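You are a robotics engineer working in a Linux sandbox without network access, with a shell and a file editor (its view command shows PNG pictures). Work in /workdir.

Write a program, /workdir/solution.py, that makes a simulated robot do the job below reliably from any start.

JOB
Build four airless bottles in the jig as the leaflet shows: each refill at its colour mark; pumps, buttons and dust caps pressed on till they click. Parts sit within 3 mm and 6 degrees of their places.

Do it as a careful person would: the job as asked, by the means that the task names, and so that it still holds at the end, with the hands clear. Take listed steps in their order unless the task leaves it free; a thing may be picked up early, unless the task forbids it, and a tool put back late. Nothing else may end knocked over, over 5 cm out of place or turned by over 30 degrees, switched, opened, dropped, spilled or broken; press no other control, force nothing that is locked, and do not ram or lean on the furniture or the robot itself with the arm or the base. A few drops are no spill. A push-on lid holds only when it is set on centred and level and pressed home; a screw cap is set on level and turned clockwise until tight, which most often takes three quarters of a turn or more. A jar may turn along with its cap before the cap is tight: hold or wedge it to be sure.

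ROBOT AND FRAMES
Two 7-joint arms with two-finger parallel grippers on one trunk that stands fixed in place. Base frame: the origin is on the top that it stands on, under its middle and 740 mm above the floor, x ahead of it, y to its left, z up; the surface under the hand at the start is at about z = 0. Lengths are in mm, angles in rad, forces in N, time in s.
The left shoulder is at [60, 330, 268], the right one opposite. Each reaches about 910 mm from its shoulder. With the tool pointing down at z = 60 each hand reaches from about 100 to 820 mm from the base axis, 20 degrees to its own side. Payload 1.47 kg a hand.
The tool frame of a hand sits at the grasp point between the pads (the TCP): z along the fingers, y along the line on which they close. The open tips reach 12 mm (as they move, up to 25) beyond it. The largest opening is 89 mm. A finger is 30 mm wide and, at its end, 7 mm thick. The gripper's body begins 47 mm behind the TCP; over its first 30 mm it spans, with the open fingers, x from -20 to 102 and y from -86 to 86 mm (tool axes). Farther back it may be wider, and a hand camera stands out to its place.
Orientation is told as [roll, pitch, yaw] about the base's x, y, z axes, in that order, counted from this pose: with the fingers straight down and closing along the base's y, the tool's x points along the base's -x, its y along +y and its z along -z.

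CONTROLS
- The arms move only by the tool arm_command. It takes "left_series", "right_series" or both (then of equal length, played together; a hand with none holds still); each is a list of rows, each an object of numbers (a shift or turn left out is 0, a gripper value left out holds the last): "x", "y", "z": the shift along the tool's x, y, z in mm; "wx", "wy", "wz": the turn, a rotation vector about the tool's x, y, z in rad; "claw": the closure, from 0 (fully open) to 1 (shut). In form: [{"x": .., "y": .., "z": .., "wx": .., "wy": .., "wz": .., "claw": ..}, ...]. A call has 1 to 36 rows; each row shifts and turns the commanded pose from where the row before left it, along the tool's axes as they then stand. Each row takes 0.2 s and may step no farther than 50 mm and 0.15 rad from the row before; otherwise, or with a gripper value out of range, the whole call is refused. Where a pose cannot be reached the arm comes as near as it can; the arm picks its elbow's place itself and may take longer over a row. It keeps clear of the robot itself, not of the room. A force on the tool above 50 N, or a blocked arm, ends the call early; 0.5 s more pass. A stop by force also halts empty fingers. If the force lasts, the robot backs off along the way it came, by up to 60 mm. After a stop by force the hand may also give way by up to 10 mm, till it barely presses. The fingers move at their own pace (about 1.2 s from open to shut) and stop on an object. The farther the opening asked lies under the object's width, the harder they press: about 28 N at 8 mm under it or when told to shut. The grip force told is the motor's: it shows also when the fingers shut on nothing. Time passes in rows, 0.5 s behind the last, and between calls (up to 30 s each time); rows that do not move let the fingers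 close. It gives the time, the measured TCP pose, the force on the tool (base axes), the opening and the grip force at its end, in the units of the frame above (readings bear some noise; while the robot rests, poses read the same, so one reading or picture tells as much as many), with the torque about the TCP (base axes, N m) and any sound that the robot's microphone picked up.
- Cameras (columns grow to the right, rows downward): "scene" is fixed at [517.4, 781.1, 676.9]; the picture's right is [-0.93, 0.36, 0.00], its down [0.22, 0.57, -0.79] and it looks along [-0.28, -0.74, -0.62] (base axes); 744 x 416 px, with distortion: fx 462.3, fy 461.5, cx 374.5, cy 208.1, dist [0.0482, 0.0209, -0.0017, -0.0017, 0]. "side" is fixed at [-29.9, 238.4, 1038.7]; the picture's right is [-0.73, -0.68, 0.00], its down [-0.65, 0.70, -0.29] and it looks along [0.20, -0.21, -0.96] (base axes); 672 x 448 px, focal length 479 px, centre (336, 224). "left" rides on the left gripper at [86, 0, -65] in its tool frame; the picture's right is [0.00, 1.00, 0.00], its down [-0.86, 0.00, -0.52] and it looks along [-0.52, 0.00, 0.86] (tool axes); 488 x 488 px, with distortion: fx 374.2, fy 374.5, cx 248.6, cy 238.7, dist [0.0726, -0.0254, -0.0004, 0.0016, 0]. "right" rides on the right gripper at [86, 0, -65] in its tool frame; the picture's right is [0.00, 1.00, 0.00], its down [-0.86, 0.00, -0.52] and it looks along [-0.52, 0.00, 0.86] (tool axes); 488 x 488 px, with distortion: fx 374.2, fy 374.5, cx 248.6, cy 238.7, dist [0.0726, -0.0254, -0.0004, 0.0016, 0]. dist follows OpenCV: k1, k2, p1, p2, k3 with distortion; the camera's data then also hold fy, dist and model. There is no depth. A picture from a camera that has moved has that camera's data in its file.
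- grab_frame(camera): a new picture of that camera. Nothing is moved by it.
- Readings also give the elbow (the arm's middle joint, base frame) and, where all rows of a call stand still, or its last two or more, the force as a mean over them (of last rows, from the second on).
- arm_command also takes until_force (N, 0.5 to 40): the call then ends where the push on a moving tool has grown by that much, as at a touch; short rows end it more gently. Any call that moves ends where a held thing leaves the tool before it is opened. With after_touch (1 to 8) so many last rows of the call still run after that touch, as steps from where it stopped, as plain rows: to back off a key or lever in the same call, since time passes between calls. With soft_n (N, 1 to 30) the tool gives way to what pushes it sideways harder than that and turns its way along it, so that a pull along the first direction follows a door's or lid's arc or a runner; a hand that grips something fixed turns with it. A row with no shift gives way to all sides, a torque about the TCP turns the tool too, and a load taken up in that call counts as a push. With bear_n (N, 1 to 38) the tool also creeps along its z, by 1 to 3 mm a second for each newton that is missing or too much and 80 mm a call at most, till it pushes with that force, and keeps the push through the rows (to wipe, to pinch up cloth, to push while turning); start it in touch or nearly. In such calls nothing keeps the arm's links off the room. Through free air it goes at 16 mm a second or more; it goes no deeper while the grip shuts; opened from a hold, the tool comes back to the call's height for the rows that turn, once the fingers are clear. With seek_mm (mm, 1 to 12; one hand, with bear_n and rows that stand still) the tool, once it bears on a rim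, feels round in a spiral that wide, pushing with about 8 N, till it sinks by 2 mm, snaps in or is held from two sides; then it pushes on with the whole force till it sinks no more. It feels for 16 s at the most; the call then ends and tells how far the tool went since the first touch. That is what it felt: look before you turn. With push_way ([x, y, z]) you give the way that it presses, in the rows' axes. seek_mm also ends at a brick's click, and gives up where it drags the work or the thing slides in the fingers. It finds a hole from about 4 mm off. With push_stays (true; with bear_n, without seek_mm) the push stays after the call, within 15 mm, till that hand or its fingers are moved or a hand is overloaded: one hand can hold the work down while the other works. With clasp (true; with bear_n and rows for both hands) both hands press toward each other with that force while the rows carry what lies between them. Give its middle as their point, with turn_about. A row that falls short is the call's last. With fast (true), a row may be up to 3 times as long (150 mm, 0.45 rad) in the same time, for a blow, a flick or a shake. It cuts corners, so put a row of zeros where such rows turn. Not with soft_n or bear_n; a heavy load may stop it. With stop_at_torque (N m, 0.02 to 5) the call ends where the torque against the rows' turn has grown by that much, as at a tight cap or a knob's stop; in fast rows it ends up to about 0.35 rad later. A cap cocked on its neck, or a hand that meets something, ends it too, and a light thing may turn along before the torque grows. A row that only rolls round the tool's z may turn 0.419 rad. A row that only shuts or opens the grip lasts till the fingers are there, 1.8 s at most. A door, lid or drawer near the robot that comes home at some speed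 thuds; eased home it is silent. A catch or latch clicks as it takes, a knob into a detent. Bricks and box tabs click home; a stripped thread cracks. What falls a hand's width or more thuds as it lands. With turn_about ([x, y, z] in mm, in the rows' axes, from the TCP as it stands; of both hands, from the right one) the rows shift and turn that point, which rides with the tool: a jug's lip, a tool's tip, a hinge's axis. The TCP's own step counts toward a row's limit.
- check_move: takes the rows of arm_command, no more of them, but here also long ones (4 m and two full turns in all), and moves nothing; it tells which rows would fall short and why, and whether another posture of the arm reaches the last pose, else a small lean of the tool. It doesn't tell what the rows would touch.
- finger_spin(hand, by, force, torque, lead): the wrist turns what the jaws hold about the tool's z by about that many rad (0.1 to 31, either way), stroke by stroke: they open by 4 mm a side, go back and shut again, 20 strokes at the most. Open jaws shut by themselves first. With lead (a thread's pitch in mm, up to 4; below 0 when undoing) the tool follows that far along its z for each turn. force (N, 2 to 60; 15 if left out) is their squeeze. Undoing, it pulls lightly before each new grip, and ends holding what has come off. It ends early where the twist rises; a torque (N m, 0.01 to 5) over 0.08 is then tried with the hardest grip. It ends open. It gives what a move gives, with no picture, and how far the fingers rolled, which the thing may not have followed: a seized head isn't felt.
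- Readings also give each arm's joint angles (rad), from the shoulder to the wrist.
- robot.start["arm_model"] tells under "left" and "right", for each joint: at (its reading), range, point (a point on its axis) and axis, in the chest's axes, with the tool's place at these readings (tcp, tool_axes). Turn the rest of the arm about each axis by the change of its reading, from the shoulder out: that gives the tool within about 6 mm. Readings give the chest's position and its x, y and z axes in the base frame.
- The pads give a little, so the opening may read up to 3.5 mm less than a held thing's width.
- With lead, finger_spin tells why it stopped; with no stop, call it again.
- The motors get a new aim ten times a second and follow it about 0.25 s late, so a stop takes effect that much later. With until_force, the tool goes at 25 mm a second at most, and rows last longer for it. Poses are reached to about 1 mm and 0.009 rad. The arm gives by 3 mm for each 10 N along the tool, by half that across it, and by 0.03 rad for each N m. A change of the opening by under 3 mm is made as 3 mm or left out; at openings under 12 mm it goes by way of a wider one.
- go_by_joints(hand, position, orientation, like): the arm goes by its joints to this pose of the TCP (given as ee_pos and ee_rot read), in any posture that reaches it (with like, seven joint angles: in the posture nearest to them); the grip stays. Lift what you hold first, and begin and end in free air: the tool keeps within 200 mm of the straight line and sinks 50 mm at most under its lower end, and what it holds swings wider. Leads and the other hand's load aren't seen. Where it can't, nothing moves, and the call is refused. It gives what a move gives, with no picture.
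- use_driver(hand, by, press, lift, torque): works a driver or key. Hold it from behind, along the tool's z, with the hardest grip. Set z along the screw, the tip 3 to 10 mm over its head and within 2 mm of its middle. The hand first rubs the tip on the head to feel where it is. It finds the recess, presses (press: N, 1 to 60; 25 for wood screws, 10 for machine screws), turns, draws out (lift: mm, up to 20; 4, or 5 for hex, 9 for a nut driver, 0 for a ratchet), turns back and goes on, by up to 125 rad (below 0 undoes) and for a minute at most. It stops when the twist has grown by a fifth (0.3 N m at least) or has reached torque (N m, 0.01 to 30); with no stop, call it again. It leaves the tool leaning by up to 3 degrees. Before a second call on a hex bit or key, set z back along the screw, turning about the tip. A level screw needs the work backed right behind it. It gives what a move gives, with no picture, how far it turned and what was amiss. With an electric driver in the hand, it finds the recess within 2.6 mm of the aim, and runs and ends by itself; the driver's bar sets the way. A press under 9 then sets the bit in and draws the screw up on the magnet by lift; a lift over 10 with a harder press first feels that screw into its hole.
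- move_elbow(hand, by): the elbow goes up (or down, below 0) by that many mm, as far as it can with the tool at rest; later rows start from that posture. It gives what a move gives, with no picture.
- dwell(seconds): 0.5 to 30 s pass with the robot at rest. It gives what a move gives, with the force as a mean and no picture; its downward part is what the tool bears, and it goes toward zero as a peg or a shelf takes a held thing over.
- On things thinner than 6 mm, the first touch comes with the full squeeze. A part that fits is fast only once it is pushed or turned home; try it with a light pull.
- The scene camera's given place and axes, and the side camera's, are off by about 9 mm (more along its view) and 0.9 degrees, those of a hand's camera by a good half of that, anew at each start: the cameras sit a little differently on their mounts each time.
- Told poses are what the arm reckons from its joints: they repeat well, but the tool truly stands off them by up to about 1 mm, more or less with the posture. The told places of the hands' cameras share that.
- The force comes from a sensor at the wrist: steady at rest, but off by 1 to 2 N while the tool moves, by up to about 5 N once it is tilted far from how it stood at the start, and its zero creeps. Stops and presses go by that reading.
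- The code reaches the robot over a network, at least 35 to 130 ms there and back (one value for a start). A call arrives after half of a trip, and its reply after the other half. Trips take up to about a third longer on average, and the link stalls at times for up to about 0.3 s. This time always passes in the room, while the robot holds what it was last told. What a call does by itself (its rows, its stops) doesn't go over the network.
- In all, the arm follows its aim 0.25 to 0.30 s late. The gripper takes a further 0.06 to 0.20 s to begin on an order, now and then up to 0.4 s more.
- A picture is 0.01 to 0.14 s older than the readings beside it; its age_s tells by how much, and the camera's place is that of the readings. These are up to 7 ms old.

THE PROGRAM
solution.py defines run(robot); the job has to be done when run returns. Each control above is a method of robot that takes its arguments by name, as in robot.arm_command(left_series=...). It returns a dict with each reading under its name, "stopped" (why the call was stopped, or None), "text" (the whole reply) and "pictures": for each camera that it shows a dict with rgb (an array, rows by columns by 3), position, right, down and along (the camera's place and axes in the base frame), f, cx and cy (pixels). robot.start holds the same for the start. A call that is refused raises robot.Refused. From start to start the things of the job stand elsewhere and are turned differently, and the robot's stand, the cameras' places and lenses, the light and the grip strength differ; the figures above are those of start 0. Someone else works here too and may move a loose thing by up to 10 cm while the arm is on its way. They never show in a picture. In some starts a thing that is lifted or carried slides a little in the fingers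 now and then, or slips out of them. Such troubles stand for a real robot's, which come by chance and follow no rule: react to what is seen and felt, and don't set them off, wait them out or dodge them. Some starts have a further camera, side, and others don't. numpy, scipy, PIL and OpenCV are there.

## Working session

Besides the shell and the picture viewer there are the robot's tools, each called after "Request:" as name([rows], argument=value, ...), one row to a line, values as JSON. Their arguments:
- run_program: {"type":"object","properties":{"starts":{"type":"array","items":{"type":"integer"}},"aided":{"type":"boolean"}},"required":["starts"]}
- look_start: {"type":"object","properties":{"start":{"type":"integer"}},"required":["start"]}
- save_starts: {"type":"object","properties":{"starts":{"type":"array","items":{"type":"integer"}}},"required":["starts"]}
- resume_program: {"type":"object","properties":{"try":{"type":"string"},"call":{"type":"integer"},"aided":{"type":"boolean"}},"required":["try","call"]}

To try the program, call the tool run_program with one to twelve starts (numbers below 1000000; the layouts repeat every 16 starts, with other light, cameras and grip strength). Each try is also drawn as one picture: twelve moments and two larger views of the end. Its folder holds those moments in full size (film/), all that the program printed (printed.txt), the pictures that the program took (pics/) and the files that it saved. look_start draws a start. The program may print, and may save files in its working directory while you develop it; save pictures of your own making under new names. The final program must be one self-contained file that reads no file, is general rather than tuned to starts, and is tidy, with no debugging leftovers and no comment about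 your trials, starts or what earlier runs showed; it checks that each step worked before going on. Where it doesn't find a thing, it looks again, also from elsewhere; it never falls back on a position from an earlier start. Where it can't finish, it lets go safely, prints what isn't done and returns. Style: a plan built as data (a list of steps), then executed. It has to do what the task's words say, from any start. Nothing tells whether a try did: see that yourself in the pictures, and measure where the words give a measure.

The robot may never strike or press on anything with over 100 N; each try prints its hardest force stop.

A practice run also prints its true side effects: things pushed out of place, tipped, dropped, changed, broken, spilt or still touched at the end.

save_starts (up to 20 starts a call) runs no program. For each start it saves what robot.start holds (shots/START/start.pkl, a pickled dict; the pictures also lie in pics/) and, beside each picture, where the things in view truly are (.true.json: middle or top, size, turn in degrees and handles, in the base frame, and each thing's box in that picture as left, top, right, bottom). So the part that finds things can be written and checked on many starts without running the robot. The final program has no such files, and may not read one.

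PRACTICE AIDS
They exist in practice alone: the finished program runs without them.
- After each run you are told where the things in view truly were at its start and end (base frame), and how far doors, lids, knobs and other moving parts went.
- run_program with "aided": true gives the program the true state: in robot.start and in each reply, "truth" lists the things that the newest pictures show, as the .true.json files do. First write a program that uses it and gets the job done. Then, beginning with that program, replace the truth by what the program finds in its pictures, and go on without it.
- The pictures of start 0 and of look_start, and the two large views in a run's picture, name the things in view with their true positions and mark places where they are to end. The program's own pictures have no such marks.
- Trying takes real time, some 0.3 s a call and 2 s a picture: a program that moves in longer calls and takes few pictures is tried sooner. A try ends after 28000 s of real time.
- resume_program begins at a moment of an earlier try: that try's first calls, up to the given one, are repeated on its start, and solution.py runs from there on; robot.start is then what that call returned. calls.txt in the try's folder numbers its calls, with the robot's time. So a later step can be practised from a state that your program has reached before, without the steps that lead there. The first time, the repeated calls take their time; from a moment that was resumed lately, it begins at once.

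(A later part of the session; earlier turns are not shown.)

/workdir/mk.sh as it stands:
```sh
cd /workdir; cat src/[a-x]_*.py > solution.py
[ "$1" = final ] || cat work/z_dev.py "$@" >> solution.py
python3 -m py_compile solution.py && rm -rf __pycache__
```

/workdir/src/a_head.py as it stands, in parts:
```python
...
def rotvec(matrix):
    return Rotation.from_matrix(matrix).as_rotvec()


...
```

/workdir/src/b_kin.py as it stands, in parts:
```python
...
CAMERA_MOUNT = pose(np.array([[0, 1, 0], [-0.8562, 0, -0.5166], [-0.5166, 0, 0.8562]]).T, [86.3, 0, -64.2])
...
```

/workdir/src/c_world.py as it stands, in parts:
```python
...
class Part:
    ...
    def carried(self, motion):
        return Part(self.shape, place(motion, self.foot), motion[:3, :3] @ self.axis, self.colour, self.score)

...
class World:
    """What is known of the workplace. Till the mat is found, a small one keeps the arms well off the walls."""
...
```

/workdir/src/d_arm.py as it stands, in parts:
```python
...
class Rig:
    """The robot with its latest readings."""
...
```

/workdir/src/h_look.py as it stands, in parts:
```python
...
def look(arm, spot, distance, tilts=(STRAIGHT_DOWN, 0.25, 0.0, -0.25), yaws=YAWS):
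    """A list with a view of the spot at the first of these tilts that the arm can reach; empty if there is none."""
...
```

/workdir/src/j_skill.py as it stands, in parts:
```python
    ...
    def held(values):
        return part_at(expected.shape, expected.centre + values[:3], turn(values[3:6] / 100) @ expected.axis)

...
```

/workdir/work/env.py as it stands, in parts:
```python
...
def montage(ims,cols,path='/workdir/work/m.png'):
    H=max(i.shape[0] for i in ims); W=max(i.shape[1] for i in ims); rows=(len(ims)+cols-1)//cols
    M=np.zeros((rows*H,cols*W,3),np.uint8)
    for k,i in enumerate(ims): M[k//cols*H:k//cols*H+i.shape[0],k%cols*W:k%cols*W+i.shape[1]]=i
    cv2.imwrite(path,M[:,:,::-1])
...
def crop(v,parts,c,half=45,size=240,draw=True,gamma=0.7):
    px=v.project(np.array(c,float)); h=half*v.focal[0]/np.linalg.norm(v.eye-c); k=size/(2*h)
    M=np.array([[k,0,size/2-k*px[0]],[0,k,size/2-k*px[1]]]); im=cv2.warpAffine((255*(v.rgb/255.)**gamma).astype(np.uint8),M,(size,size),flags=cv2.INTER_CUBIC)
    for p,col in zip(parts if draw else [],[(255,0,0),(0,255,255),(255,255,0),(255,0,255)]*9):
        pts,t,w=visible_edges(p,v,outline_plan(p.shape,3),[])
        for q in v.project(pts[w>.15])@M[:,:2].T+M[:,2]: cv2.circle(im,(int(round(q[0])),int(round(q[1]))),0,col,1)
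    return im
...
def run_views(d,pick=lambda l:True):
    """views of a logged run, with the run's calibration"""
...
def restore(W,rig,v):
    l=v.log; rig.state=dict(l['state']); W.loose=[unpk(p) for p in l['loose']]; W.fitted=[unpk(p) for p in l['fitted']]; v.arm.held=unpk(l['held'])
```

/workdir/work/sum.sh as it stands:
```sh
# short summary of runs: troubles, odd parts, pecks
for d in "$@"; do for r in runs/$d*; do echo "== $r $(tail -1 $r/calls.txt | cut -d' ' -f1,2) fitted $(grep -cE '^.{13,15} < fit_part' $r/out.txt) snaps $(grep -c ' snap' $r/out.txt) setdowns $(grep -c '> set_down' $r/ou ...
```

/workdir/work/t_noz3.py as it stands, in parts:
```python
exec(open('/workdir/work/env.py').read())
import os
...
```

View /workdir/work/m.png

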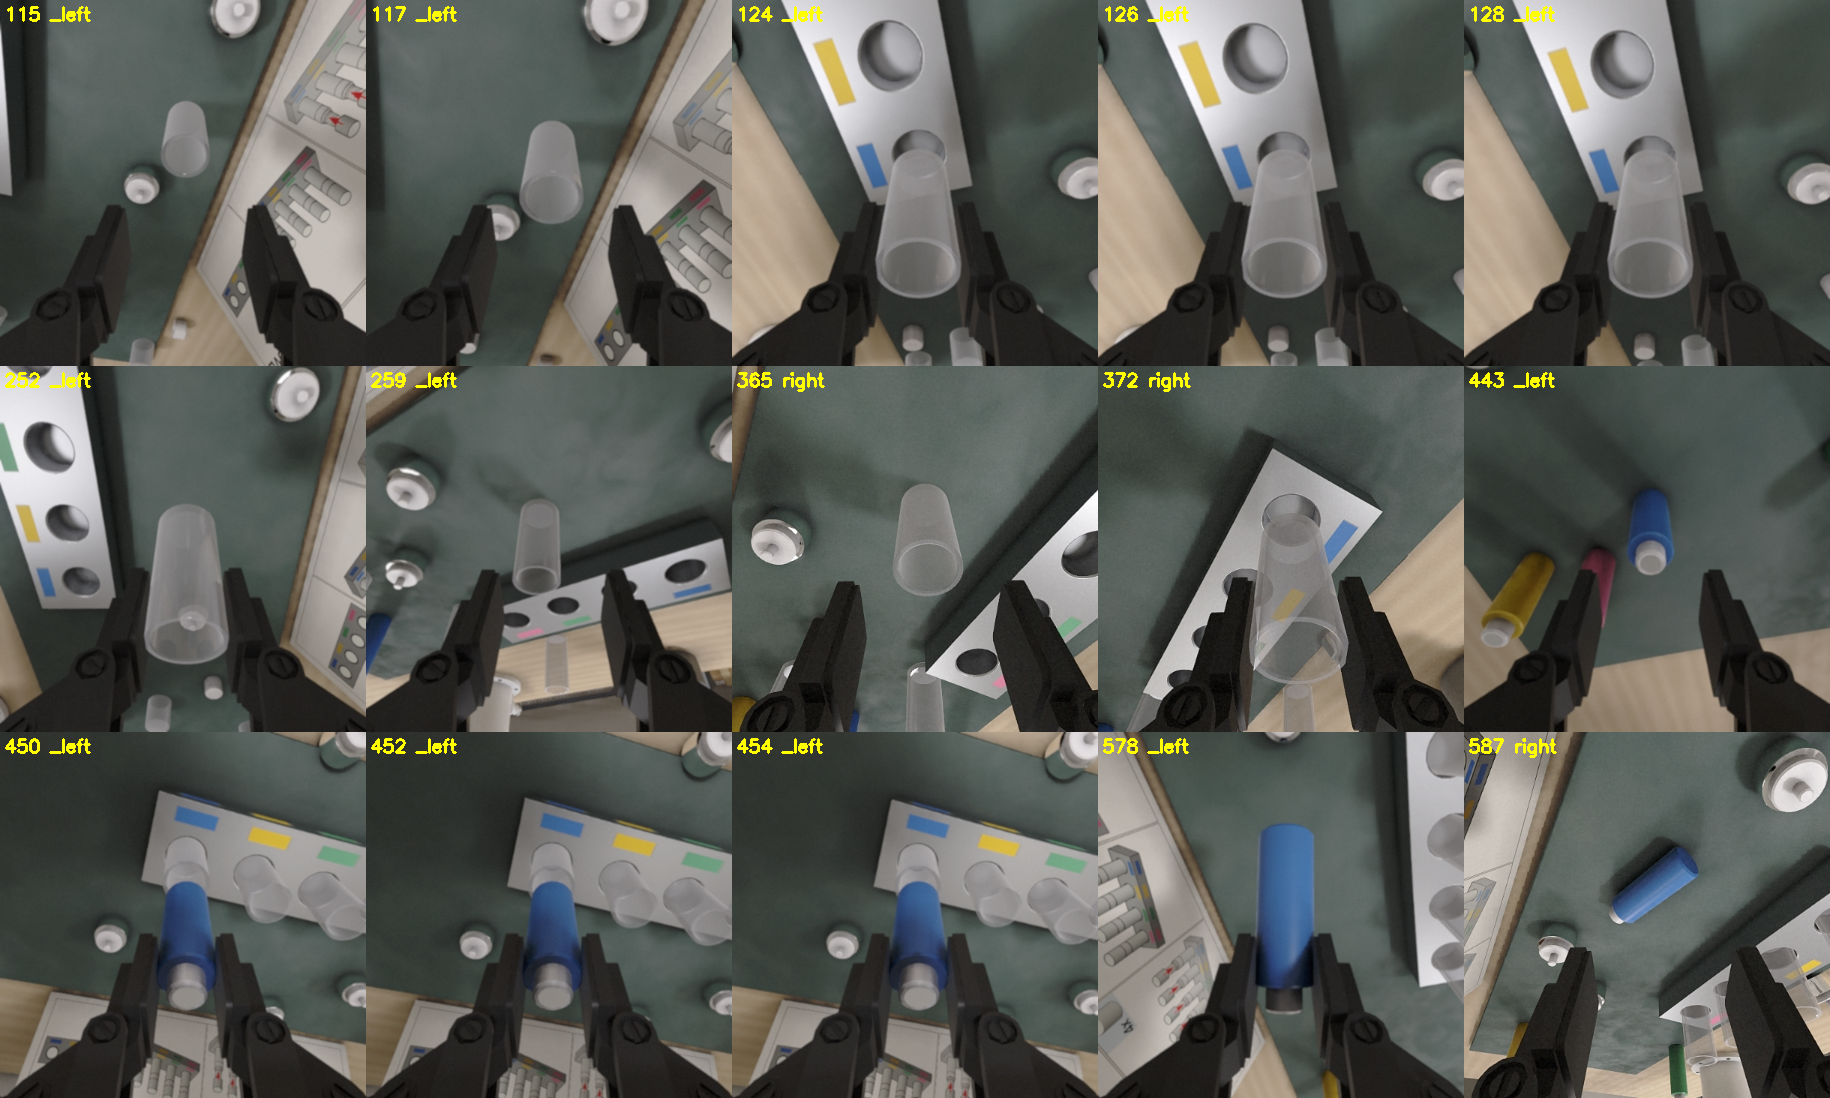

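```bash
cd /workdir; cp solution.py snap/solution_c9a_final.py; cat > solution.py <<'E'
import numpy as np
def run(robot):
    s=robot.start
    print(s['text'][:900])
    r=robot.grab_frame(camera='left')
    for t in r.get('truth',[]):
        if t['name'] in('outer shell','serum refill') or 'jig' in t['name']: print(t['name'],t.get('centre'),t.get('tilt'))
    robot.grab_frame(camera='scene')
E
```

```text
(no output)
```

Request:
resume_program(try="runs/044_start311", call=132, aided=true)

```text
start 311: the program ran to its end; ended at 180 s after 2 calls; force stops 0; side effects: airless shell is still touched; picture: runs/045_start311/film.png
truly, at the start (base frame, mm): outer shell middle [166.0, 124.0, 37.0], turned 12.0 degrees; serum refill middle [395.0, 326.0, 50.0], turned 83.0 degrees; outer shell middle [302.0, 180.0, 47.0], turned -80.0 degrees; serum refill middle [204.0, 282.0, 50.0], turned 123.0 degrees; outer shell middle [458.0, -3.0, 47.0], turned -66.0 degrees; serum refill middle [447.0, 316.0, 50.0], turned 12.0 degrees; outer shell middle [413.0, 237.0, 47.0], turned -81.0 degrees; serum refill middle [340.0, 287.0, 50.0], turned -49.0 degrees; airless pump middle [175.0, 23.0, 24.0], turned 71.0 degrees; push button middle [220.0, -311.0, 19.0], turned 69.0 degrees; dust cap middle [211.0, -370.0, 27.0], turned -86.0 degrees; airless pump middle [469.0, 85.0, 28.0], turned 104.0 degrees; push button middle [358.0, -395.0, 19.0], turned -104.0 degrees; dust cap middle [488.0, -365.0, 27.0], turned 70.0 degrees; airless pump middle [433.0, -73.0, 28.0], turned 36.0 degrees; push button middle [428.0, -261.0, 19.0], turned -157.0 degrees
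truly, at the end (base frame, mm): outer shell middle [166.0, 124.0, 37.0], turned 12.0 degrees; serum refill middle [395.0, 326.0, 50.0], turned 83.0 degrees; outer shell middle [302.0, 180.0, 47.0], turned -80.0 degrees; serum refill middle [204.0, 282.0, 50.0], turned 123.0 degrees; outer shell middle [291.0, -71.0, 74.0], turned -96.0 degrees; serum refill middle [447.0, 316.0, 50.0], turned 12.0 degrees; outer shell middle [413.0, 237.0, 47.0], turned -81.0 degrees; serum refill middle [340.0, 287.0, 50.0], turned -49.0 degrees; airless pump middle [175.0, 23.0, 24.0], turned 71.0 degrees; push button middle [220.0, -311.0, 19.0], turned 69.0 degrees; dust cap middle [211.0, -370.0, 27.0], turned -86.0 degrees; airless pump middle [469.0, 85.0, 28.0], turned 104.0 degrees; push button middle [358.0, -395.0, 19.0], turned -104.0 degrees; dust cap middle [488.0, -365.0, 27.0], turned 70.0 degrees; airless pump middle [399.0, -126.0, 28.0], turned 43.0 degrees; push button middle [428.0, -261.0, 19.0], turned -157.0 degrees
t: 179.4
left_ee_pos: [291.2, -72.4, 112.7]
left_ee_rot: [-0.012, 0.021, -1.827]
left_ft_force: [-0.3, -0.4, 0.2]
left_torque: [0.07, 0.01, 0.01]
left_grip_width: 32.9
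left_gripper_force: 26.4
left_joint angles: [0.99, 0.157, 0.063, 2.203, -0.023, 0.806, 2.382]
left_elbow: [111.1, 247.0, 549.0]
right_ee_pos: [309.5, -344.7, 470.7]
right_ee_rot: [-0.005, -0.012, 0.004]
right_ft_force: [-0.1, 0.3, 0.1]
right_torque: [-0.04, -0.01, 0.0]
right_grip_width: 88.8
right_gripper_force: 0.0
right_joint angles: [-0.899, -0.74, 0.394, 1.866, 0.284, 1.95, 2.649]
right_elbow: [-25.2, -190.9, 517.1]
left joints allow a turn about the tool's z of: [5.585, -0.698]
chest position: [-0.0, -0.1, 268.0]
chest axes: [[1.0, 0.0, 0.0], [0.0, 1.0, 0.0], [0.0, 0.0, 1.0]]
stopped in row 4 (left hand): the force on the tool changed by as much as was asked; the commanded pose now lies on the row's line, as far along
outer shell [166.0, 124.0, 37.0] 0
serum refill [395.0, 326.0, 50.0] 0
outer shell [302.0, 180.0, 47.0] 0
serum refill [204.0, 282.0, 50.0] 0
outer shell [291.0, -71.0, 74.0] 3
serum refill [447.0, 316.0, 50.0] 0
outer shell [413.0, 237.0, 47.0] 0
serum refill [340.0, 287.0, 50.0] 0
```

```bash
cd /workdir; cat > work/z_look.py <<'E'


def run(robot):
    rig = Rig(robot, World()); arm = rig.arms['left']; seen = {}
    spot = np.array([265., -10, 90])
    for yaw in (0, 3.14):
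        if look(arm, spot, 330, (-0.25, 0.0, 0.2), (yaw - 0.3, yaw, yaw + 0.3)):
            for t in rig.state.get('truth', []):
                seen[(t['name'], tuple(t['centre']))] = (t.get('tilt'), t.get('yaw'))
    for k in sorted(seen): print(k[0], k[1], seen[k])
E
cat src/[a-x]_*.py work/z_look.py > solution.py; grep -n "class Rig" -A32 src/d_arm.py
```

```text
27:class Rig:
28-    """The robot with its latest readings."""
29-
30-    def __init__(self, robot, world):
31-        self.robot, self.world, self.state = robot, world, dict(robot.start)
32-        self.arms = {hand: Arm(self, hand) for hand in HANDS}
33-        self.clicks = 0
34-        self.care = AMPLE
35-
36-    def call(self, control, **arguments):
37-        reply = getattr(self.robot, control)(**arguments)
38-        self.state.update(reply)
39-        self.clicks += any(sound in str(reply.get("heard")) for sound in ("snap", "click"))
40-        return reply
41-
42-
43-class Arm:
44-    def __init__(self, rig, hand):
45-        self.rig, self.world, self.hand = rig, rig.world, hand
46-        self.mount = CAMERA_MOUNT       # where the camera truly sits in the tool frame
47-        self.slack = np.zeros(7)        # how far the joints truly stand beyond their readings
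48-        self.held = None                # the part in the fingers, in the tool frame
49-        self.aim = self.told            # the pose last commanded
50-        self.rest = None                # the posture in which it waits while the other arm works
51-        self.barred = []                # postures that the robot has refused
52-        self.missed = []                # tool poses at which a part could not be taken
53-        self.random = np.random.default_rng(0)
54-
55-    def reading(self, name):
56-        return np.array(self.rig.state[f"{self.hand}_{name}"], float)
57-
58-    @property
59-    def other(self):
```

Request:
resume_program(try="runs/044_start311", call=1220, aided=true)

```text
start 311: the program ran to its end; ended at 1648 s after 6 calls; force stops 0; side effects: none; picture: runs/046_start311/film.png
truly, at the start (base frame, mm): outer shell middle [166.0, 124.0, 37.0], turned 12.0 degrees; serum refill middle [395.0, 326.0, 50.0], turned 83.0 degrees; outer shell middle [302.0, 180.0, 47.0], turned -80.0 degrees; serum refill middle [204.0, 282.0, 50.0], turned 123.0 degrees; outer shell middle [458.0, -3.0, 47.0], turned -66.0 degrees; serum refill middle [447.0, 316.0, 50.0], turned 12.0 degrees; outer shell middle [413.0, 237.0, 47.0], turned -81.0 degrees; serum refill middle [340.0, 287.0, 50.0], turned -49.0 degrees; airless pump middle [175.0, 23.0, 24.0], turned 71.0 degrees; push button middle [220.0, -311.0, 19.0], turned 69.0 degrees; dust cap middle [211.0, -370.0, 27.0], turned -86.0 degrees; airless pump middle [469.0, 85.0, 28.0], turned 104.0 degrees; push button middle [358.0, -395.0, 19.0], turned -104.0 degrees; dust cap middle [488.0, -365.0, 27.0], turned 70.0 degrees; airless pump middle [433.0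, -73.0, 28.0], turned 36.0 degrees; push button middle [428.0, -261.0, 19.0], turned -157.0 degrees
truly, at the end (base frame, mm): outer shell middle [290.0, 114.0, 53.0], turned 9.0 degrees; serum refill middle [289.0, 113.0, 60.0], turned 20.0 degrees; outer shell middle [291.0, -10.0, 53.0], turned -19.0 degrees; serum refill middle [290.0, 51.0, 60.0], turned 121.0 degrees; outer shell middle [291.0, -72.0, 53.0], turned -71.0 degrees; serum refill middle [291.0, -10.0, 60.0], turned 9.0 degrees; outer shell middle [290.0, 52.0, 53.0], turned -37.0 degrees; serum refill middle [291.0, -72.0, 60.0], turned 105.0 degrees; airless pump middle [290.0, 114.0, 108.0], turned 145.0 degrees; push button middle [291.0, -10.0, 129.0], turned -88.0 degrees; dust cap middle [290.0, 52.0, 126.0], turned 139.0 degrees; airless pump middle [291.0, -10.0, 108.0], turned 59.0 degrees; push button middle [290.0, 52.0, 128.0], turned -88.0 degrees; dust cap middle [290.0, 113.0, 126.0], turned 97.0 degrees; airless pump middle [291.0, -72.0, 108.0], turned 13.0 degrees; push button middle [291.0, -72.0, 128.0], turned -91.0 degrees
airless pump (290.0, 114.0, 108.0) (0, 145.0)
airless pump (291.0, -72.0, 108.0) (0, 13.0)
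airless pump (291.0, -10.0, 108.0) (0, 59.0)
dust cap (290.0, 52.0, 126.0) (0, 139.0)
dust cap (290.0, 113.0, 126.0) (0, 97.0)
outer shell (290.0, 52.0, 53.0) (0, -37.0)
outer shell (290.0, 114.0, 53.0) (0, 9.0)
outer shell (291.0, -72.0, 53.0) (0, -71.0)
outer shell (291.0, -10.0, 53.0) (0, -19.0)
push button (290.0, 52.0, 128.0) (0, -88.0)
push button (291.0, -72.0, 128.0) (0, -91.0)
push button (291.0, -10.0, 129.0) (0, -88.0)
serum refill (289.0, 113.0, 60.0) (0, 20.0)
serum refill (290.0, 51.0, 60.0) (0, 121.0)
serum refill (291.0, -72.0, 60.0) (0, 105.0)
serum refill (291.0, -10.0, 60.0) (0, 9.0)
```

```bash
cd /workdir; grep -n "^SHELL\|^REFILL\|^PUMP\|^BUTTON\|^CAP" -A1 src/c_world.py | cut -c1-170; ls runs/046_start311/pics; python3 - <<'E'
import glob,cv2,numpy as np
F=[f for f in sorted(glob.glob('/workdir/runs/046_start311/pics/*left.png'))]
cv2.imwrite('/workdir/work/m.png',np.hstack([cv2.resize((255*(cv2.imread(f)/255.)**.8).astype(np.uint8),(732,732),interpolation=cv2.INTER_CUBIC) for f in F[-2:]]))
E
```

```text
29:SHELL = Shape("shell", ((16.55, 1, 74),), -22, clear=True, rings=((13.8, 74),))
30:REFILL = Shape("refill", ((13.05, 2, 69), (8.05, 69.5, 79.2)), -18)
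31:PUMP = Shape("pump", ((16.4, 0, 18), (13.4, 18, 25.4), (3.25, 25.8, 35.6)), 52, faint=(0, 2))
32:BUTTON = Shape("button", ((11.5, 0.2, 16.6),), 81)
33:CAP = Shape("dust cap", ((16.6, 0, 32.8),), 70, clear=True)
34-SHAPES = (SHELL, REFILL, PUMP, BUTTON, CAP)
1291_left.json
1291_left.png
1294_left.json
1294_left.png
```

View /workdir/work/m.png

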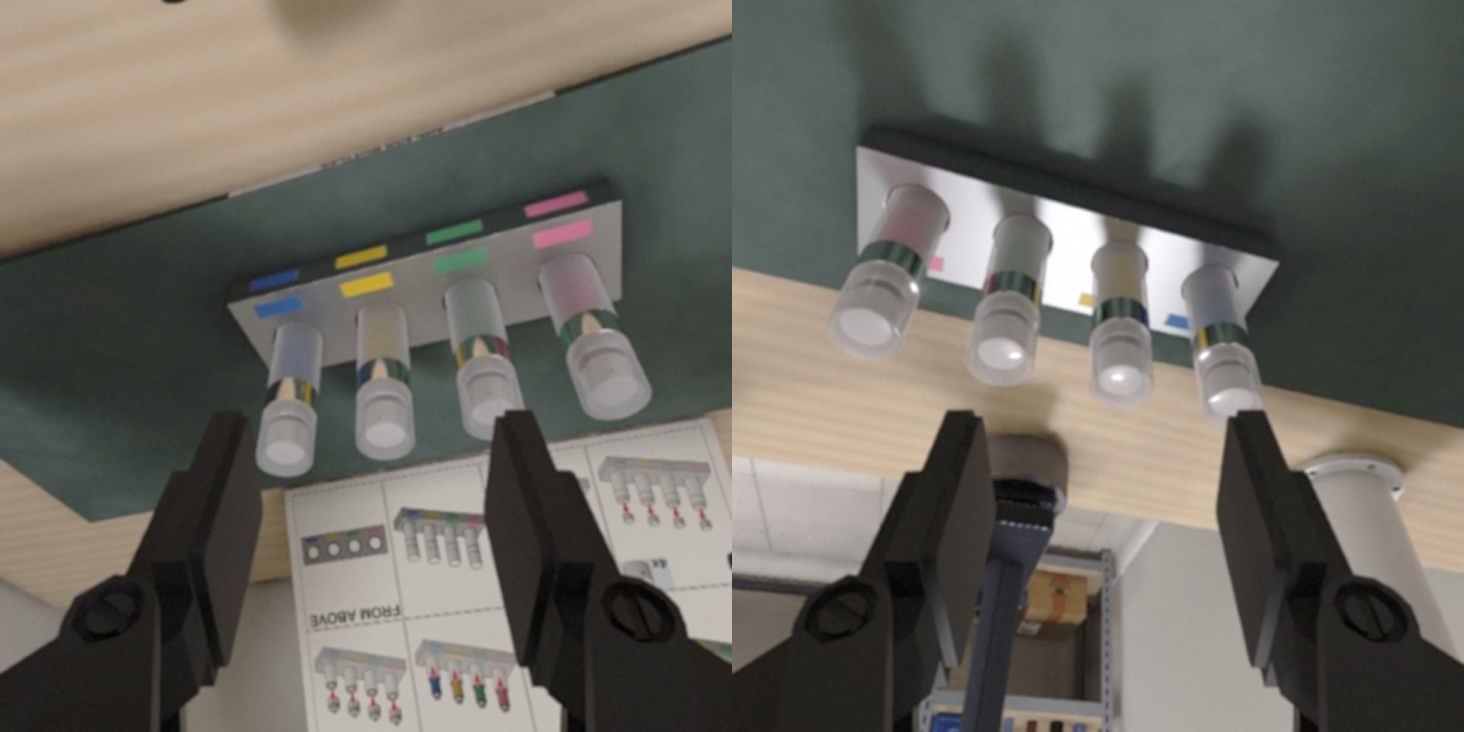

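```bash
cd /workdir; bash mk.sh
```

```text
(no output)
```

Request:
run_program(starts=[311,312,313,314])

```text
start 311: the program ran to its end; ended at 907 s after 676 calls; force stops 0; side effects: none; picture: runs/047_start311/film.png
truly, at the start (base frame, mm): outer shell middle [166.0, 124.0, 37.0], turned 12.0 degrees; serum refill middle [395.0, 326.0, 50.0], turned 83.0 degrees; outer shell middle [302.0, 180.0, 47.0], turned -80.0 degrees; serum refill middle [204.0, 282.0, 50.0], turned 123.0 degrees; outer shell middle [458.0, -3.0, 47.0], turned -66.0 degrees; serum refill middle [447.0, 316.0, 50.0], turned 12.0 degrees; outer shell middle [413.0, 237.0, 47.0], turned -81.0 degrees; serum refill middle [340.0, 287.0, 50.0], turned -49.0 degrees; airless pump middle [175.0, 23.0, 24.0], turned 71.0 degrees; push button middle [220.0, -311.0, 19.0], turned 69.0 degrees; dust cap middle [211.0, -370.0, 27.0], turned -86.0 degrees; airless pump middle [469.0, 85.0, 28.0], turned 104.0 degrees; push button middle [358.0, -395.0, 19.0], turned -104.0 degrees; dust cap middle [488.0, -365.0, 27.0], turned 70.0 degrees; airless pump middle [433.0, -73.0, 28.0], turned 36.0 degrees; push button middle [428.0, -261.0, 19.0], turned -157.0 degrees
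truly, at the end (base frame, mm): outer shell middle [291.0, -11.0, 53.0], turned -61.0 degrees; serum refill middle [290.0, 114.0, 60.0], turned 54.0 degrees; outer shell middle [290.0, 52.0, 53.0], turned -126.0 degrees; serum refill middle [289.0, 52.0, 60.0], turned 137.0 degrees; outer shell middle [290.0, -72.0, 53.0], turned -52.0 degrees; serum refill middle [291.0, -12.0, 60.0], turned 91.0 degrees; outer shell middle [290.0, 114.0, 53.0], turned -78.0 degrees; serum refill middle [291.0, -72.0, 60.0], turned -95.0 degrees; airless pump middle [290.0, 114.0, 108.0], turned 176.0 degrees; dust cap middle [290.0, 52.0, 125.0], turned 108.0 degrees; airless pump middle [291.0, -11.0, 108.0], turned -179.0 degrees; push button middle [290.0, 52.0, 128.0], turned -90.0 degrees; dust cap middle [290.0, 114.0, 125.0], turned 101.0 degrees; airless pump middle [290.0, -72.0, 108.0], turned 37.0 degrees; airless pump middle [290.0, 52.0, 108.0], turned 112.0 degrees; dust cap middle [291.0, -11.0, 125.0], turned 163.0 degrees

start 312: the program ran to its end; ended at 2077 s after 1375 calls; force stops 0; side effects: none; picture: runs/047_start312/film.png
truly, at the start (base frame, mm): outer shell middle [219.0, 421.0, 47.0], turned -16.0 degrees; serum refill middle [318.0, 348.0, 50.0], turned 36.0 degrees; outer shell middle [310.0, 219.0, 47.0], turned -72.0 degrees; serum refill middle [164.0, 376.0, 50.0], turned -50.0 degrees; outer shell middle [378.0, 182.0, 47.0], turned -137.0 degrees; serum refill middle [424.0, 339.0, 50.0], turned 100.0 degrees; outer shell middle [222.0, 285.0, 47.0], turned -132.0 degrees; serum refill middle [274.0, 345.0, 50.0], turned -90.0 degrees; airless pump middle [121.0, 156.0, 23.0], turned 15.0 degrees; push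 button middle [149.0, 92.0, 19.0], turned -99.0 degrees; dust cap middle [105.0, -49.0, 16.0], turned -90.0 degrees; airless pump middle [353.0, -18.0, 28.0], turned 5.0 degrees; push button middle [294.0, -252.0, 19.0], turned -104.0 degrees; dust cap middle [320.0, -162.0, 27.0], turned -3.0 degrees; airless pump middle [414.0, -13.0, 28.0], turned 140.0 degrees; push button middle [277.0, -325.0, 19.0], turned 162.0 degrees
truly, at the end (base frame, mm): outer shell middle [241.0, 102.0, 53.0], turned -47.0 degrees; serum refill middle [241.0, 163.0, 60.0], turned 58.0 degrees; outer shell middle [241.0, 40.0, 53.0], turned -46.0 degrees; serum refill middle [241.0, 102.0, 60.0], turned -164.0 degrees; outer shell middle [240.0, -22.0, 53.0], turned 132.0 degrees; serum refill middle [241.0, 39.0, 60.0], turned 113.0 degrees; outer shell middle [241.0, 163.0, 53.0], turned -120.0 degrees; serum refill middle [240.0, -23.0, 60.0], turned -150.0 degrees; airless pump middle [241.0, 40.0, 108.0], turned -65.0 degrees; push button middle [240.0, -22.0, 128.0], turned -91.0 degrees; dust cap middle [241.0, 163.0, 125.0], turned -114.0 degrees; airless pump middle [241.0, 102.0, 108.0], turned 19.0 degrees; push button middle [241.0, 40.0, 128.0], turned -91.0 degrees; dust cap middle [240.0, -22.0, 125.0], turned 12.0 degrees; airless pump middle [241.0, 163.0, 108.0], turned 152.0 degrees; push button middle [241.0, 163.0, 128.0], turned -93.0 degrees
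fit the refill of bottle 4: the left arm was stopped in row 5 (left hand): the held thing left the tool; the commanded pose is now the measured one
fit the refill of bottle 4: the left arm was stopped in row 5 (left hand): the held thing left the tool; the commanded pose is now the measured one
fit the refill of bottle 4: the refill is not where it was seen

start 313: the program ran to its end; ended at 1188 s after 871 calls; force stops 0; side effects: none; picture: runs/047_start313/film.png
truly, at the start (base frame, mm): outer shell middle [132.0, 232.0, 16.0], turned -169.0 degrees; serum refill middle [421.0, 439.0, 50.0], turned 89.0 degrees; outer shell middle [387.0, 301.0, 47.0], turned -144.0 degrees; serum refill middle [256.0, 443.0, 50.0], turned 107.0 degrees; outer shell middle [373.0, 150.0, 47.0], turned 28.0 degrees; serum refill middle [452.0, 365.0, 50.0], turned -112.0 degrees; outer shell middle [382.0, 89.0, 47.0], turned 130.0 degrees; serum refill middle [327.0, 431.0, 50.0], turned -93.0 degrees; airless pump middle [166.0, 107.0, 18.0], turned 120.0 degrees; push button middle [261.0, -262.0, 19.0], turned -77.0 degrees; dust cap middle [169.0, 50.0, 21.0], turned -107.0 degrees; airless pump middle [476.0, 159.0, 28.0], turned 18.0 degrees; push button middle [279.0, -178.0, 19.0], turned -126.0 degrees; dust cap middle [357.0, -231.0, 27.0], turned 8.0 degrees; airless pump middle [335.0, -94.0, 28.0], turned -67.0 degrees; push button middle [408.0, -228.0, 19.0], turned 26.0 degrees
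truly, at the end (base frame, mm): outer shell middle [290.0, 214.0, 53.0], turned 178.0 degrees; serum refill middle [290.0, 214.0, 60.0], turned 61.0 degrees; outer shell middle [290.0, 152.0, 53.0], turned 173.0 degrees; serum refill middle [290.0, 152.0, 60.0], turned 23.0 degrees; outer shell middle [291.0, 88.0, 53.0], turned -1.0 degrees; serum refill middle [291.0, 89.0, 60.0], turned -169.0 degrees; outer shell middle [290.0, 27.0, 53.0], turned 148.0 degrees; serum refill middle [290.0, 27.0, 60.0], turned -125.0 degrees; airless pump middle [291.0, 88.0, 108.0], turned -149.0 degrees; push button middle [290.0, 152.0, 128.0], turned -88.0 degrees; dust cap middle [290.0, 214.0, 125.0], turned -29.0 degrees; airless pump middle [290.0, 214.0, 108.0], turned 3.0 degrees; push button middle [290.0, 27.0, 128.0], turned -89.0 degrees; dust cap middle [290.0, 27.0, 125.0], turned -7.0 degrees; airless pump middle [290.0, 27.0, 108.0], turned -66.0 degrees; push button middle [291.0, 88.0, 128.0], turned -90.0 degrees
fit the dust cap of bottle 3: the dust cap is not where it was seen

start 314: the program ran to its end; ended at 963 s after 686 calls; force stops 0; side effects: none; picture: runs/047_start314/film.png
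truly, at the start (base frame, mm): outer shell middle [206.0, -45.0, 47.0], turned 180.0 degrees; serum refill middle [430.0, 312.0, 50.0], turned 48.0 degrees; outer shell middle [290.0, 227.0, 47.0], turned -29.0 degrees; serum refill middle [275.0, 333.0, 50.0], turned 54.0 degrees; outer shell middle [293.0, 176.0, 47.0], turned 180.0 degrees; serum refill middle [479.0, 316.0, 50.0], turned -40.0 degrees; outer shell middle [374.0, 35.0, 47.0], turned -31.0 degrees; serum refill middle [356.0, 318.0, 50.0], turned -120.0 degrees; airless pump middle [173.0, -119.0, 23.0], turned 0.0 degrees; push button middle [176.0, -366.0, 13.0], turned 101.0 degrees; dust cap middle [205.0, -228.0, 27.0], turned -21.0 degrees; airless pump middle [484.0, -31.0, 28.0], turned -174.0 degrees; push button middle [294.0, -240.0, 19.0], turned -168.0 degrees; dust cap middle [452.0, -323.0, 27.0], turned 146.0 degrees; airless pump middle [463.0, -86.0, 28.0], turned -90.0 degrees; push button middle [299.0, -380.0, 19.0], turned -25.0 degrees
truly, at the end (base frame, mm): outer shell middle [291.0, -73.0, 53.0], turned -164.0 degrees; serum refill middle [291.0, 112.0, 60.0], turned -4.0 degrees; outer shell middle [291.0, 113.0, 53.0], turned -29.0 degrees; serum refill middle [291.0, 51.0, 60.0], turned -20.0 degrees; outer shell middle [290.0, 50.0, 53.0], turned 165.0 degrees; serum refill middle [291.0, -11.0, 60.0], turned -6.0 degrees; outer shell middle [291.0, -11.0, 53.0], turned -31.0 degrees; serum refill middle [291.0, -74.0, 60.0], turned 166.0 degrees; airless pump middle [291.0, 113.0, 108.0], turned 89.0 degrees; push button middle [291.0, 113.0, 128.0], turned -90.0 degrees; dust cap middle [291.0, -73.0, 125.0], turned 84.0 degrees; airless pump middle [290.0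, 50.0, 108.0], turned -174.0 degrees; push button middle [291.0, -73.0, 128.0], turned -90.0 degrees; dust cap middle [290.0, 50.0, 125.0], turned 102.0 degrees; airless pump middle [291.0, -11.0, 108.0], turned -75.0 degrees; push button middle [290.0, 50.0, 128.0], turned -93.0 degrees
```

```bash
cd /workdir; bash work/sum.sh 047 | grep "^=="; grep -h "< feel_way_in\|! feel_way_in" runs/0{39,41,42,47}_start*/out.txt | sed 's/.*feel_way_in//' | awk '{print $1,$2,$3,$4}' | sed 's/\[ */[/' | python3 -c "
import sys,re,collections,numpy as np
C=collections.Counter()
for l in sys.stdin:
    v=[float(x) for x in re.findall(r'-?\d+\.\d*',l)[:2]]; C[round(np.hypot(*v),1) if len(v)==2 else l]+=1
print(C)"; grep -n "> insert\|< measure_hold\|< aim\|< feel_way_in" runs/047_start311/out.txt | cut -c1-200 | head -44
```

```text
== runs/047_start311 674 907.2 fitted 20 snaps 12 setdowns 1 refused 2
== runs/047_start312 1373 2076.7 fitted 21 snaps 12 setdowns 4 refused 2
== runs/047_start313 871 1187.8 fitted 21 snaps 12 setdowns 2 refused 0
== runs/047_start314 686 963.3 fitted 20 snaps 12 setdowns 1 refused 0
Counter({np.float64(0.0): 190, np.float64(0.9): 10})
54:[ 115  169.1]  > insert Move(right shell[457.8  -3.3  47. ](0.78) -> shell[289.5 -72.8  53. ](0.00) pitch 0 open 51.1 toolz [ 0.  0. -1.]) shell[289.5 -72.8  53. ](0.00)
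58:[ 118  173.5]    < measure_hold [ 0.17 -0.03 -0.03] shell[-0.  -0.  40.1][-0.  0. -1.](0.76) 0.1s
59:[ 118  173.5]   < aim shell[289.7 -72.8  53. ](0.00)  0.2s
64:[ 121  178.9]   < feel_way_in [0. 0. 0.]  0.0s
88:[ 133  196.1]  > insert Move(right shell[166.1 123.9  37. ](0.72) -> shell[289.6 -10.8  53. ](0.00) pitch 0 open 51.1 toolz [ 0.  0. -1.]) shell[289.6 -10.8  53. ](0.00)
92:[ 136  199.3]    < measure_hold [-0.09 -0.6  -0.19] shell[-0.1  0.1 40.4][-0.  0. -1.](0.72) 0.2s
93:[ 136  199.3]   < aim shell[289.5 -11.4  52.8](0.00)  0.2s
98:[ 139  204.8]   < feel_way_in [0. 0. 0.]  0.0s
122:[ 151  221.1]  > insert Move(right shell[301.8 179.9  47. ](0.82) -> shell[289.6  51.2  53. ](0.00) pitch 0 open 51.1 toolz [ 0.  0. -1.]) shell[289.6  51.2  53. ](0.00)
126:[ 154  224.1]    < measure_hold [-0.1  -0.36 -0.06] shell[ 0.7  0.1 40.5][-0.01  0.   -1.  ](0.70) 0.1s
127:[ 154  224.1]   < aim shell[289.5  50.9  52.9](0.00)  0.2s
132:[ 157  229.4]   < feel_way_in [0. 0. 0.]  0.0s
156:[ 170  246.8]  > insert Move(right shell[412.4 236.6  47. ](0.79) -> shell[289.7 113.2  53. ](0.00) pitch 0 open 51.1 toolz [ 0.  0. -1.]) shell[289.7 113.2  53. ](0.00)
160:[ 174  251.0]    < measure_hold [-0.08 -0.52 -0.08] shell[ 0.1 -0.  40.7][ 0.    0.01 -1.  ](0.73) 0.1s
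161:[ 174  251.0]   < aim shell[289.6 112.7  52.9](0.00)  0.2s
166:[ 177  256.3]   < feel_way_in [0. 0. 0.]  0.0s
190:[ 192  279.1]  > insert Move(left refill[339.9 286.9  49.6]blue(0.87) -> refill[289.5 -72.8  72.6](0.00) pitch 0 open 44.1 toolz [ 0.  0. -1.]) refill[289.5 -72.8  59.6]blue(0.00)
194:[ 195  281.6]    < measure_hold [0.47 0.25 0.  ] refill[-1.7 -0.3 44.9][ 0.04  0.   -1.  ]blue(0.57) 0.2s
197:[ 197  282.6]    < measure_hold [ 0.38  0.12 -0.01] refill[-2.1 -0.4 45.3][ 0.04  0.   -1.  ]blue(0.59) 0.1s
198:[ 197  282.6]   < aim refill[289.9 -72.6  59.6]blue(0.00)  0.3s
203:[ 200  291.4]   < feel_way_in [0. 0. 0.]  0.0s
227:[ 213  307.3]  > insert Move(left refill[447.2 315.9  49.6]yellow(0.86) -> refill[289.6 -10.8  72.6](0.00) pitch 0 open 44.1 toolz [ 0.  0. -1.]) refill[289.6 -10.8  59.6]yellow(0.00)
231:[ 217  312.5]    < measure_hold [-0.06 -0.24 -0.03] refill[-1.   0.1 45.4][ 0.01 -0.   -1.  ]yellow(0.54) 0.2s
232:[ 217  312.5]   < aim refill[289.5 -11.   59.6]yellow(0.00)  0.2s
237:[ 220  321.2]   < feel_way_in [0. 0. 0.]  0.0s
261:[ 237  347.1]  > insert Move(right refill[204.1 281.8  49.6]green(0.88) -> refill[289.6  51.2  72.6](0.00) pitch 0 open 44.1 toolz [ 0.  0. -1.]) refill[289.6  51.2  59.6]green(0.00)
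265:[ 240  349.9]    < measure_hold [-0.31  0.33 -0.06] refill[ 0.3  0.1 45.2][-0. -0. -1.]green(0.88) 0.2s
266:[ 240  349.9]   < aim refill[289.3  51.6  59.5]green(0.00)  0.2s
271:[ 243  358.6]   < feel_way_in [0. 0. 0.]  0.0s
295:[ 258  379.2]  > insert Move(left refill[395.1 326.4  49.6]pink(0.87) -> refill[289.7 113.2  72.6](0.00) pitch 0 open 44.1 toolz [ 0.  0. -1.]) refill[289.7 113.2  59.6]pink(0.00)
299:[ 261  383.2]    < measure_hold [ 0.36 -0.51 -0.03] refill[-1.4 -0.3 44.9][ 0.03  0.   -1.  ]pink(0.58) 0.2s
302:[ 263  384.2]    < measure_hold [ 0.25 -0.42 -0.01] refill[-1.3 -0.4 45.2][ 0.04  0.   -1.  ]pink(0.63) 0.2s
303:[ 263  384.2]   < aim refill[289.9 112.8  59.6]pink(0.00)  0.3s
308:[ 266  393.0]   < feel_way_in [0. 0. 0.]  0.0s
332:[ 279  410.9]  > insert Move(left pump[433.2 -73.5  27.8](0.68) -> pump[289.5 -72.8 107.8](0.00) pitch 0 open 50.8 toolz [ 0.  0. -1.]) pump[289.5 -72.8 107.8](0.00)
336:[ 282  413.7]    < measure_hold [-0.44  0.08 -0.  ] pump[ 0.4 -0.1 11.4][ 0.01 -0.   -1.  ](0.46) 0.2s
337:[ 282  413.7]   < aim pump[289.1 -72.7 107.8](0.00)  0.2s
342:[ 285  417.9]   < feel_way_in [0. 0. 0.]  0.0s
374:[ 306  443.4]  > insert Move(left pump[468.9  84.8  27.8](0.70) -> pump[289.6 -10.8 107.8](0.00) pitch 0 open 50.8 toolz [ 0.  0. -1.]) pump[289.6 -10.8 107.8](0.00)
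378:[ 309  447.8]    < measure_hold [ 0.33 -0.02 -0.05] pump[-0.4 -0.1 11.1][-0. -0. -1.](0.50) 0.2s
379:[ 309  447.8]   < aim pump[289.9 -10.8 107.8](0.00)  0.2s
384:[ 312  452.0]   < feel_way_in [0. 0. 0.]  0.0s
415:[ 332  474.6]  > insert Move(left pump[403.7 165.3  27.8](0.69) -> pump[289.6  51.2 107.8](0.00) pitch 0 open 50.8 toolz [ 0.  0. -1.]) pump[289.6  51.2 107.8](0.00)
419:[ 335  477.5]    < measure_hold [-0.18  0.33  0.01] pump[-0.7 -0.  10.9][-0.  0. -1.](0.50) 0.2s
```

```bash
cd /workdir; cat > work/t_h2.py <<'E'
exec(open('/workdir/work/env.py').read())
W,rig,V=run_views('047_start311',lambda l:'measure_hold' in l['stack'])
for h,a in rig.arms.items(): print(h,a.mount[:3,3],np.degrees(rotvec(CAMERA_MOUNT[:3,:3].T@a.mount[:3,:3])),a.slack*1000)
ims=[]
for v in V:
    if v.n in (118,195,197,217,240,261,263,282):
        restore(W,rig,v); p=v.arm.held.carried(v.tool)
        ims.append(crop(v,[p],p.centre,52,440,True,0.8)); cv2.putText(ims[-1],f"{v.n} {v.log['hand']}",(3,20),0,.6,(0,255,0),2)
montage(ims,4)
E
python3 work/t_h2.py; grep -n "def calibrate" -A42 src/f_room.py
```

```text
left [ 81.71  -0.04 -74.3 ] [ 0.14 -0.01  0.01] [ 0.35 -1.98  0.84  0.85 -0.84  1.44  0.  ]
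right [ 78.04  -4.09 -57.8 ] [-0.2   0.03  0.49] [-0.52  0.64 -0.18  0.27  1.23  2.31  0.  ]
51:def calibrate(views, jig, order):
52-    """Set the cameras' mounts and the joints' slack from views of the jig; returns the jig's frame."""
53-    def errors(hand, values):
54-        own = values[3 + 12 * HANDS.index(hand):][:12]
55-        return CAMERA_MOUNT @ pose(turn(own[3:6] / 100), own[:3]), np.append(own[6:] / 100, 0)
56-
57-    def camera(view, values):
58-        mount, slack = errors(view.arm.hand, values)
59-        return view.tool_with(slack) @ mount
60-
61-    def jig_frame(values):
62-        return jig @ level_frame(*values[:2], 0, values[2] / 100)
63-
64-    def outline(view, values):
65-        frame = jig_frame(values)
66-        return place(frame, JIG_EDGES[0]), JIG_EDGES[1] @ frame[:3, :3].T, np.full(len(JIG_EDGES[0]), 0.25)
67-
68-    def misses(values):
69-        return np.concatenate([(view.project(place(jig_frame(values), marks), camera(view, values)) - pixels).ravel()
70-                               for view, marks, pixels in pairs] + [values / spread])
71-
72-    spread, pairs = np.array([20, 20, 5] + 2 * ([5] * 3 + [1] * 3 + [0.25] * 6), float), []
73-    for view in views:
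74-        seen = [(mark, spot) for colour, spots in find_marks(view).items() for spot in spots
75-                if np.linalg.norm(spot - place(jig, mark := (MARK_X, SLOTS[order.index(colour)], 0))) < 20]
76-        if seen:
77-            pairs.append((view, [mark for mark, _ in seen], view.project([spot for _, spot in seen])))
78-    values = optimize.least_squares(misses, np.zeros(len(spread)), loss="soft_l1").x
79-    values = fit_edges([view for view, _, _ in pairs], outline, np.zeros(len(spread)),
80-                       spread, (2, 1.2, 0.9, 0.9, 0.9), camera, values)
81-    for view in views:
82-        view.arm.mount, view.arm.slack = errors(view.arm.hand, values)
83-        view.follow_calibration()
84-    return jig_frame(values)
85-
86-
87-def measure_mat(views, world):
88-    def outline(view, values):
89-        pieces = []
90-        for points, tangents in rectangle((0, 0), (1, 1), 0, 0.03):
91-            points = np.column_stack([values + points[:, :2] * MAT_SIZE, np.full(len(points), MAT_TOP)])
92-            pieces.append((points, tangents, 1.0 * (((view.eye - points) * np.cross(tangents, UP)).sum(1) < -5)))
93-        return joined(pieces)
```

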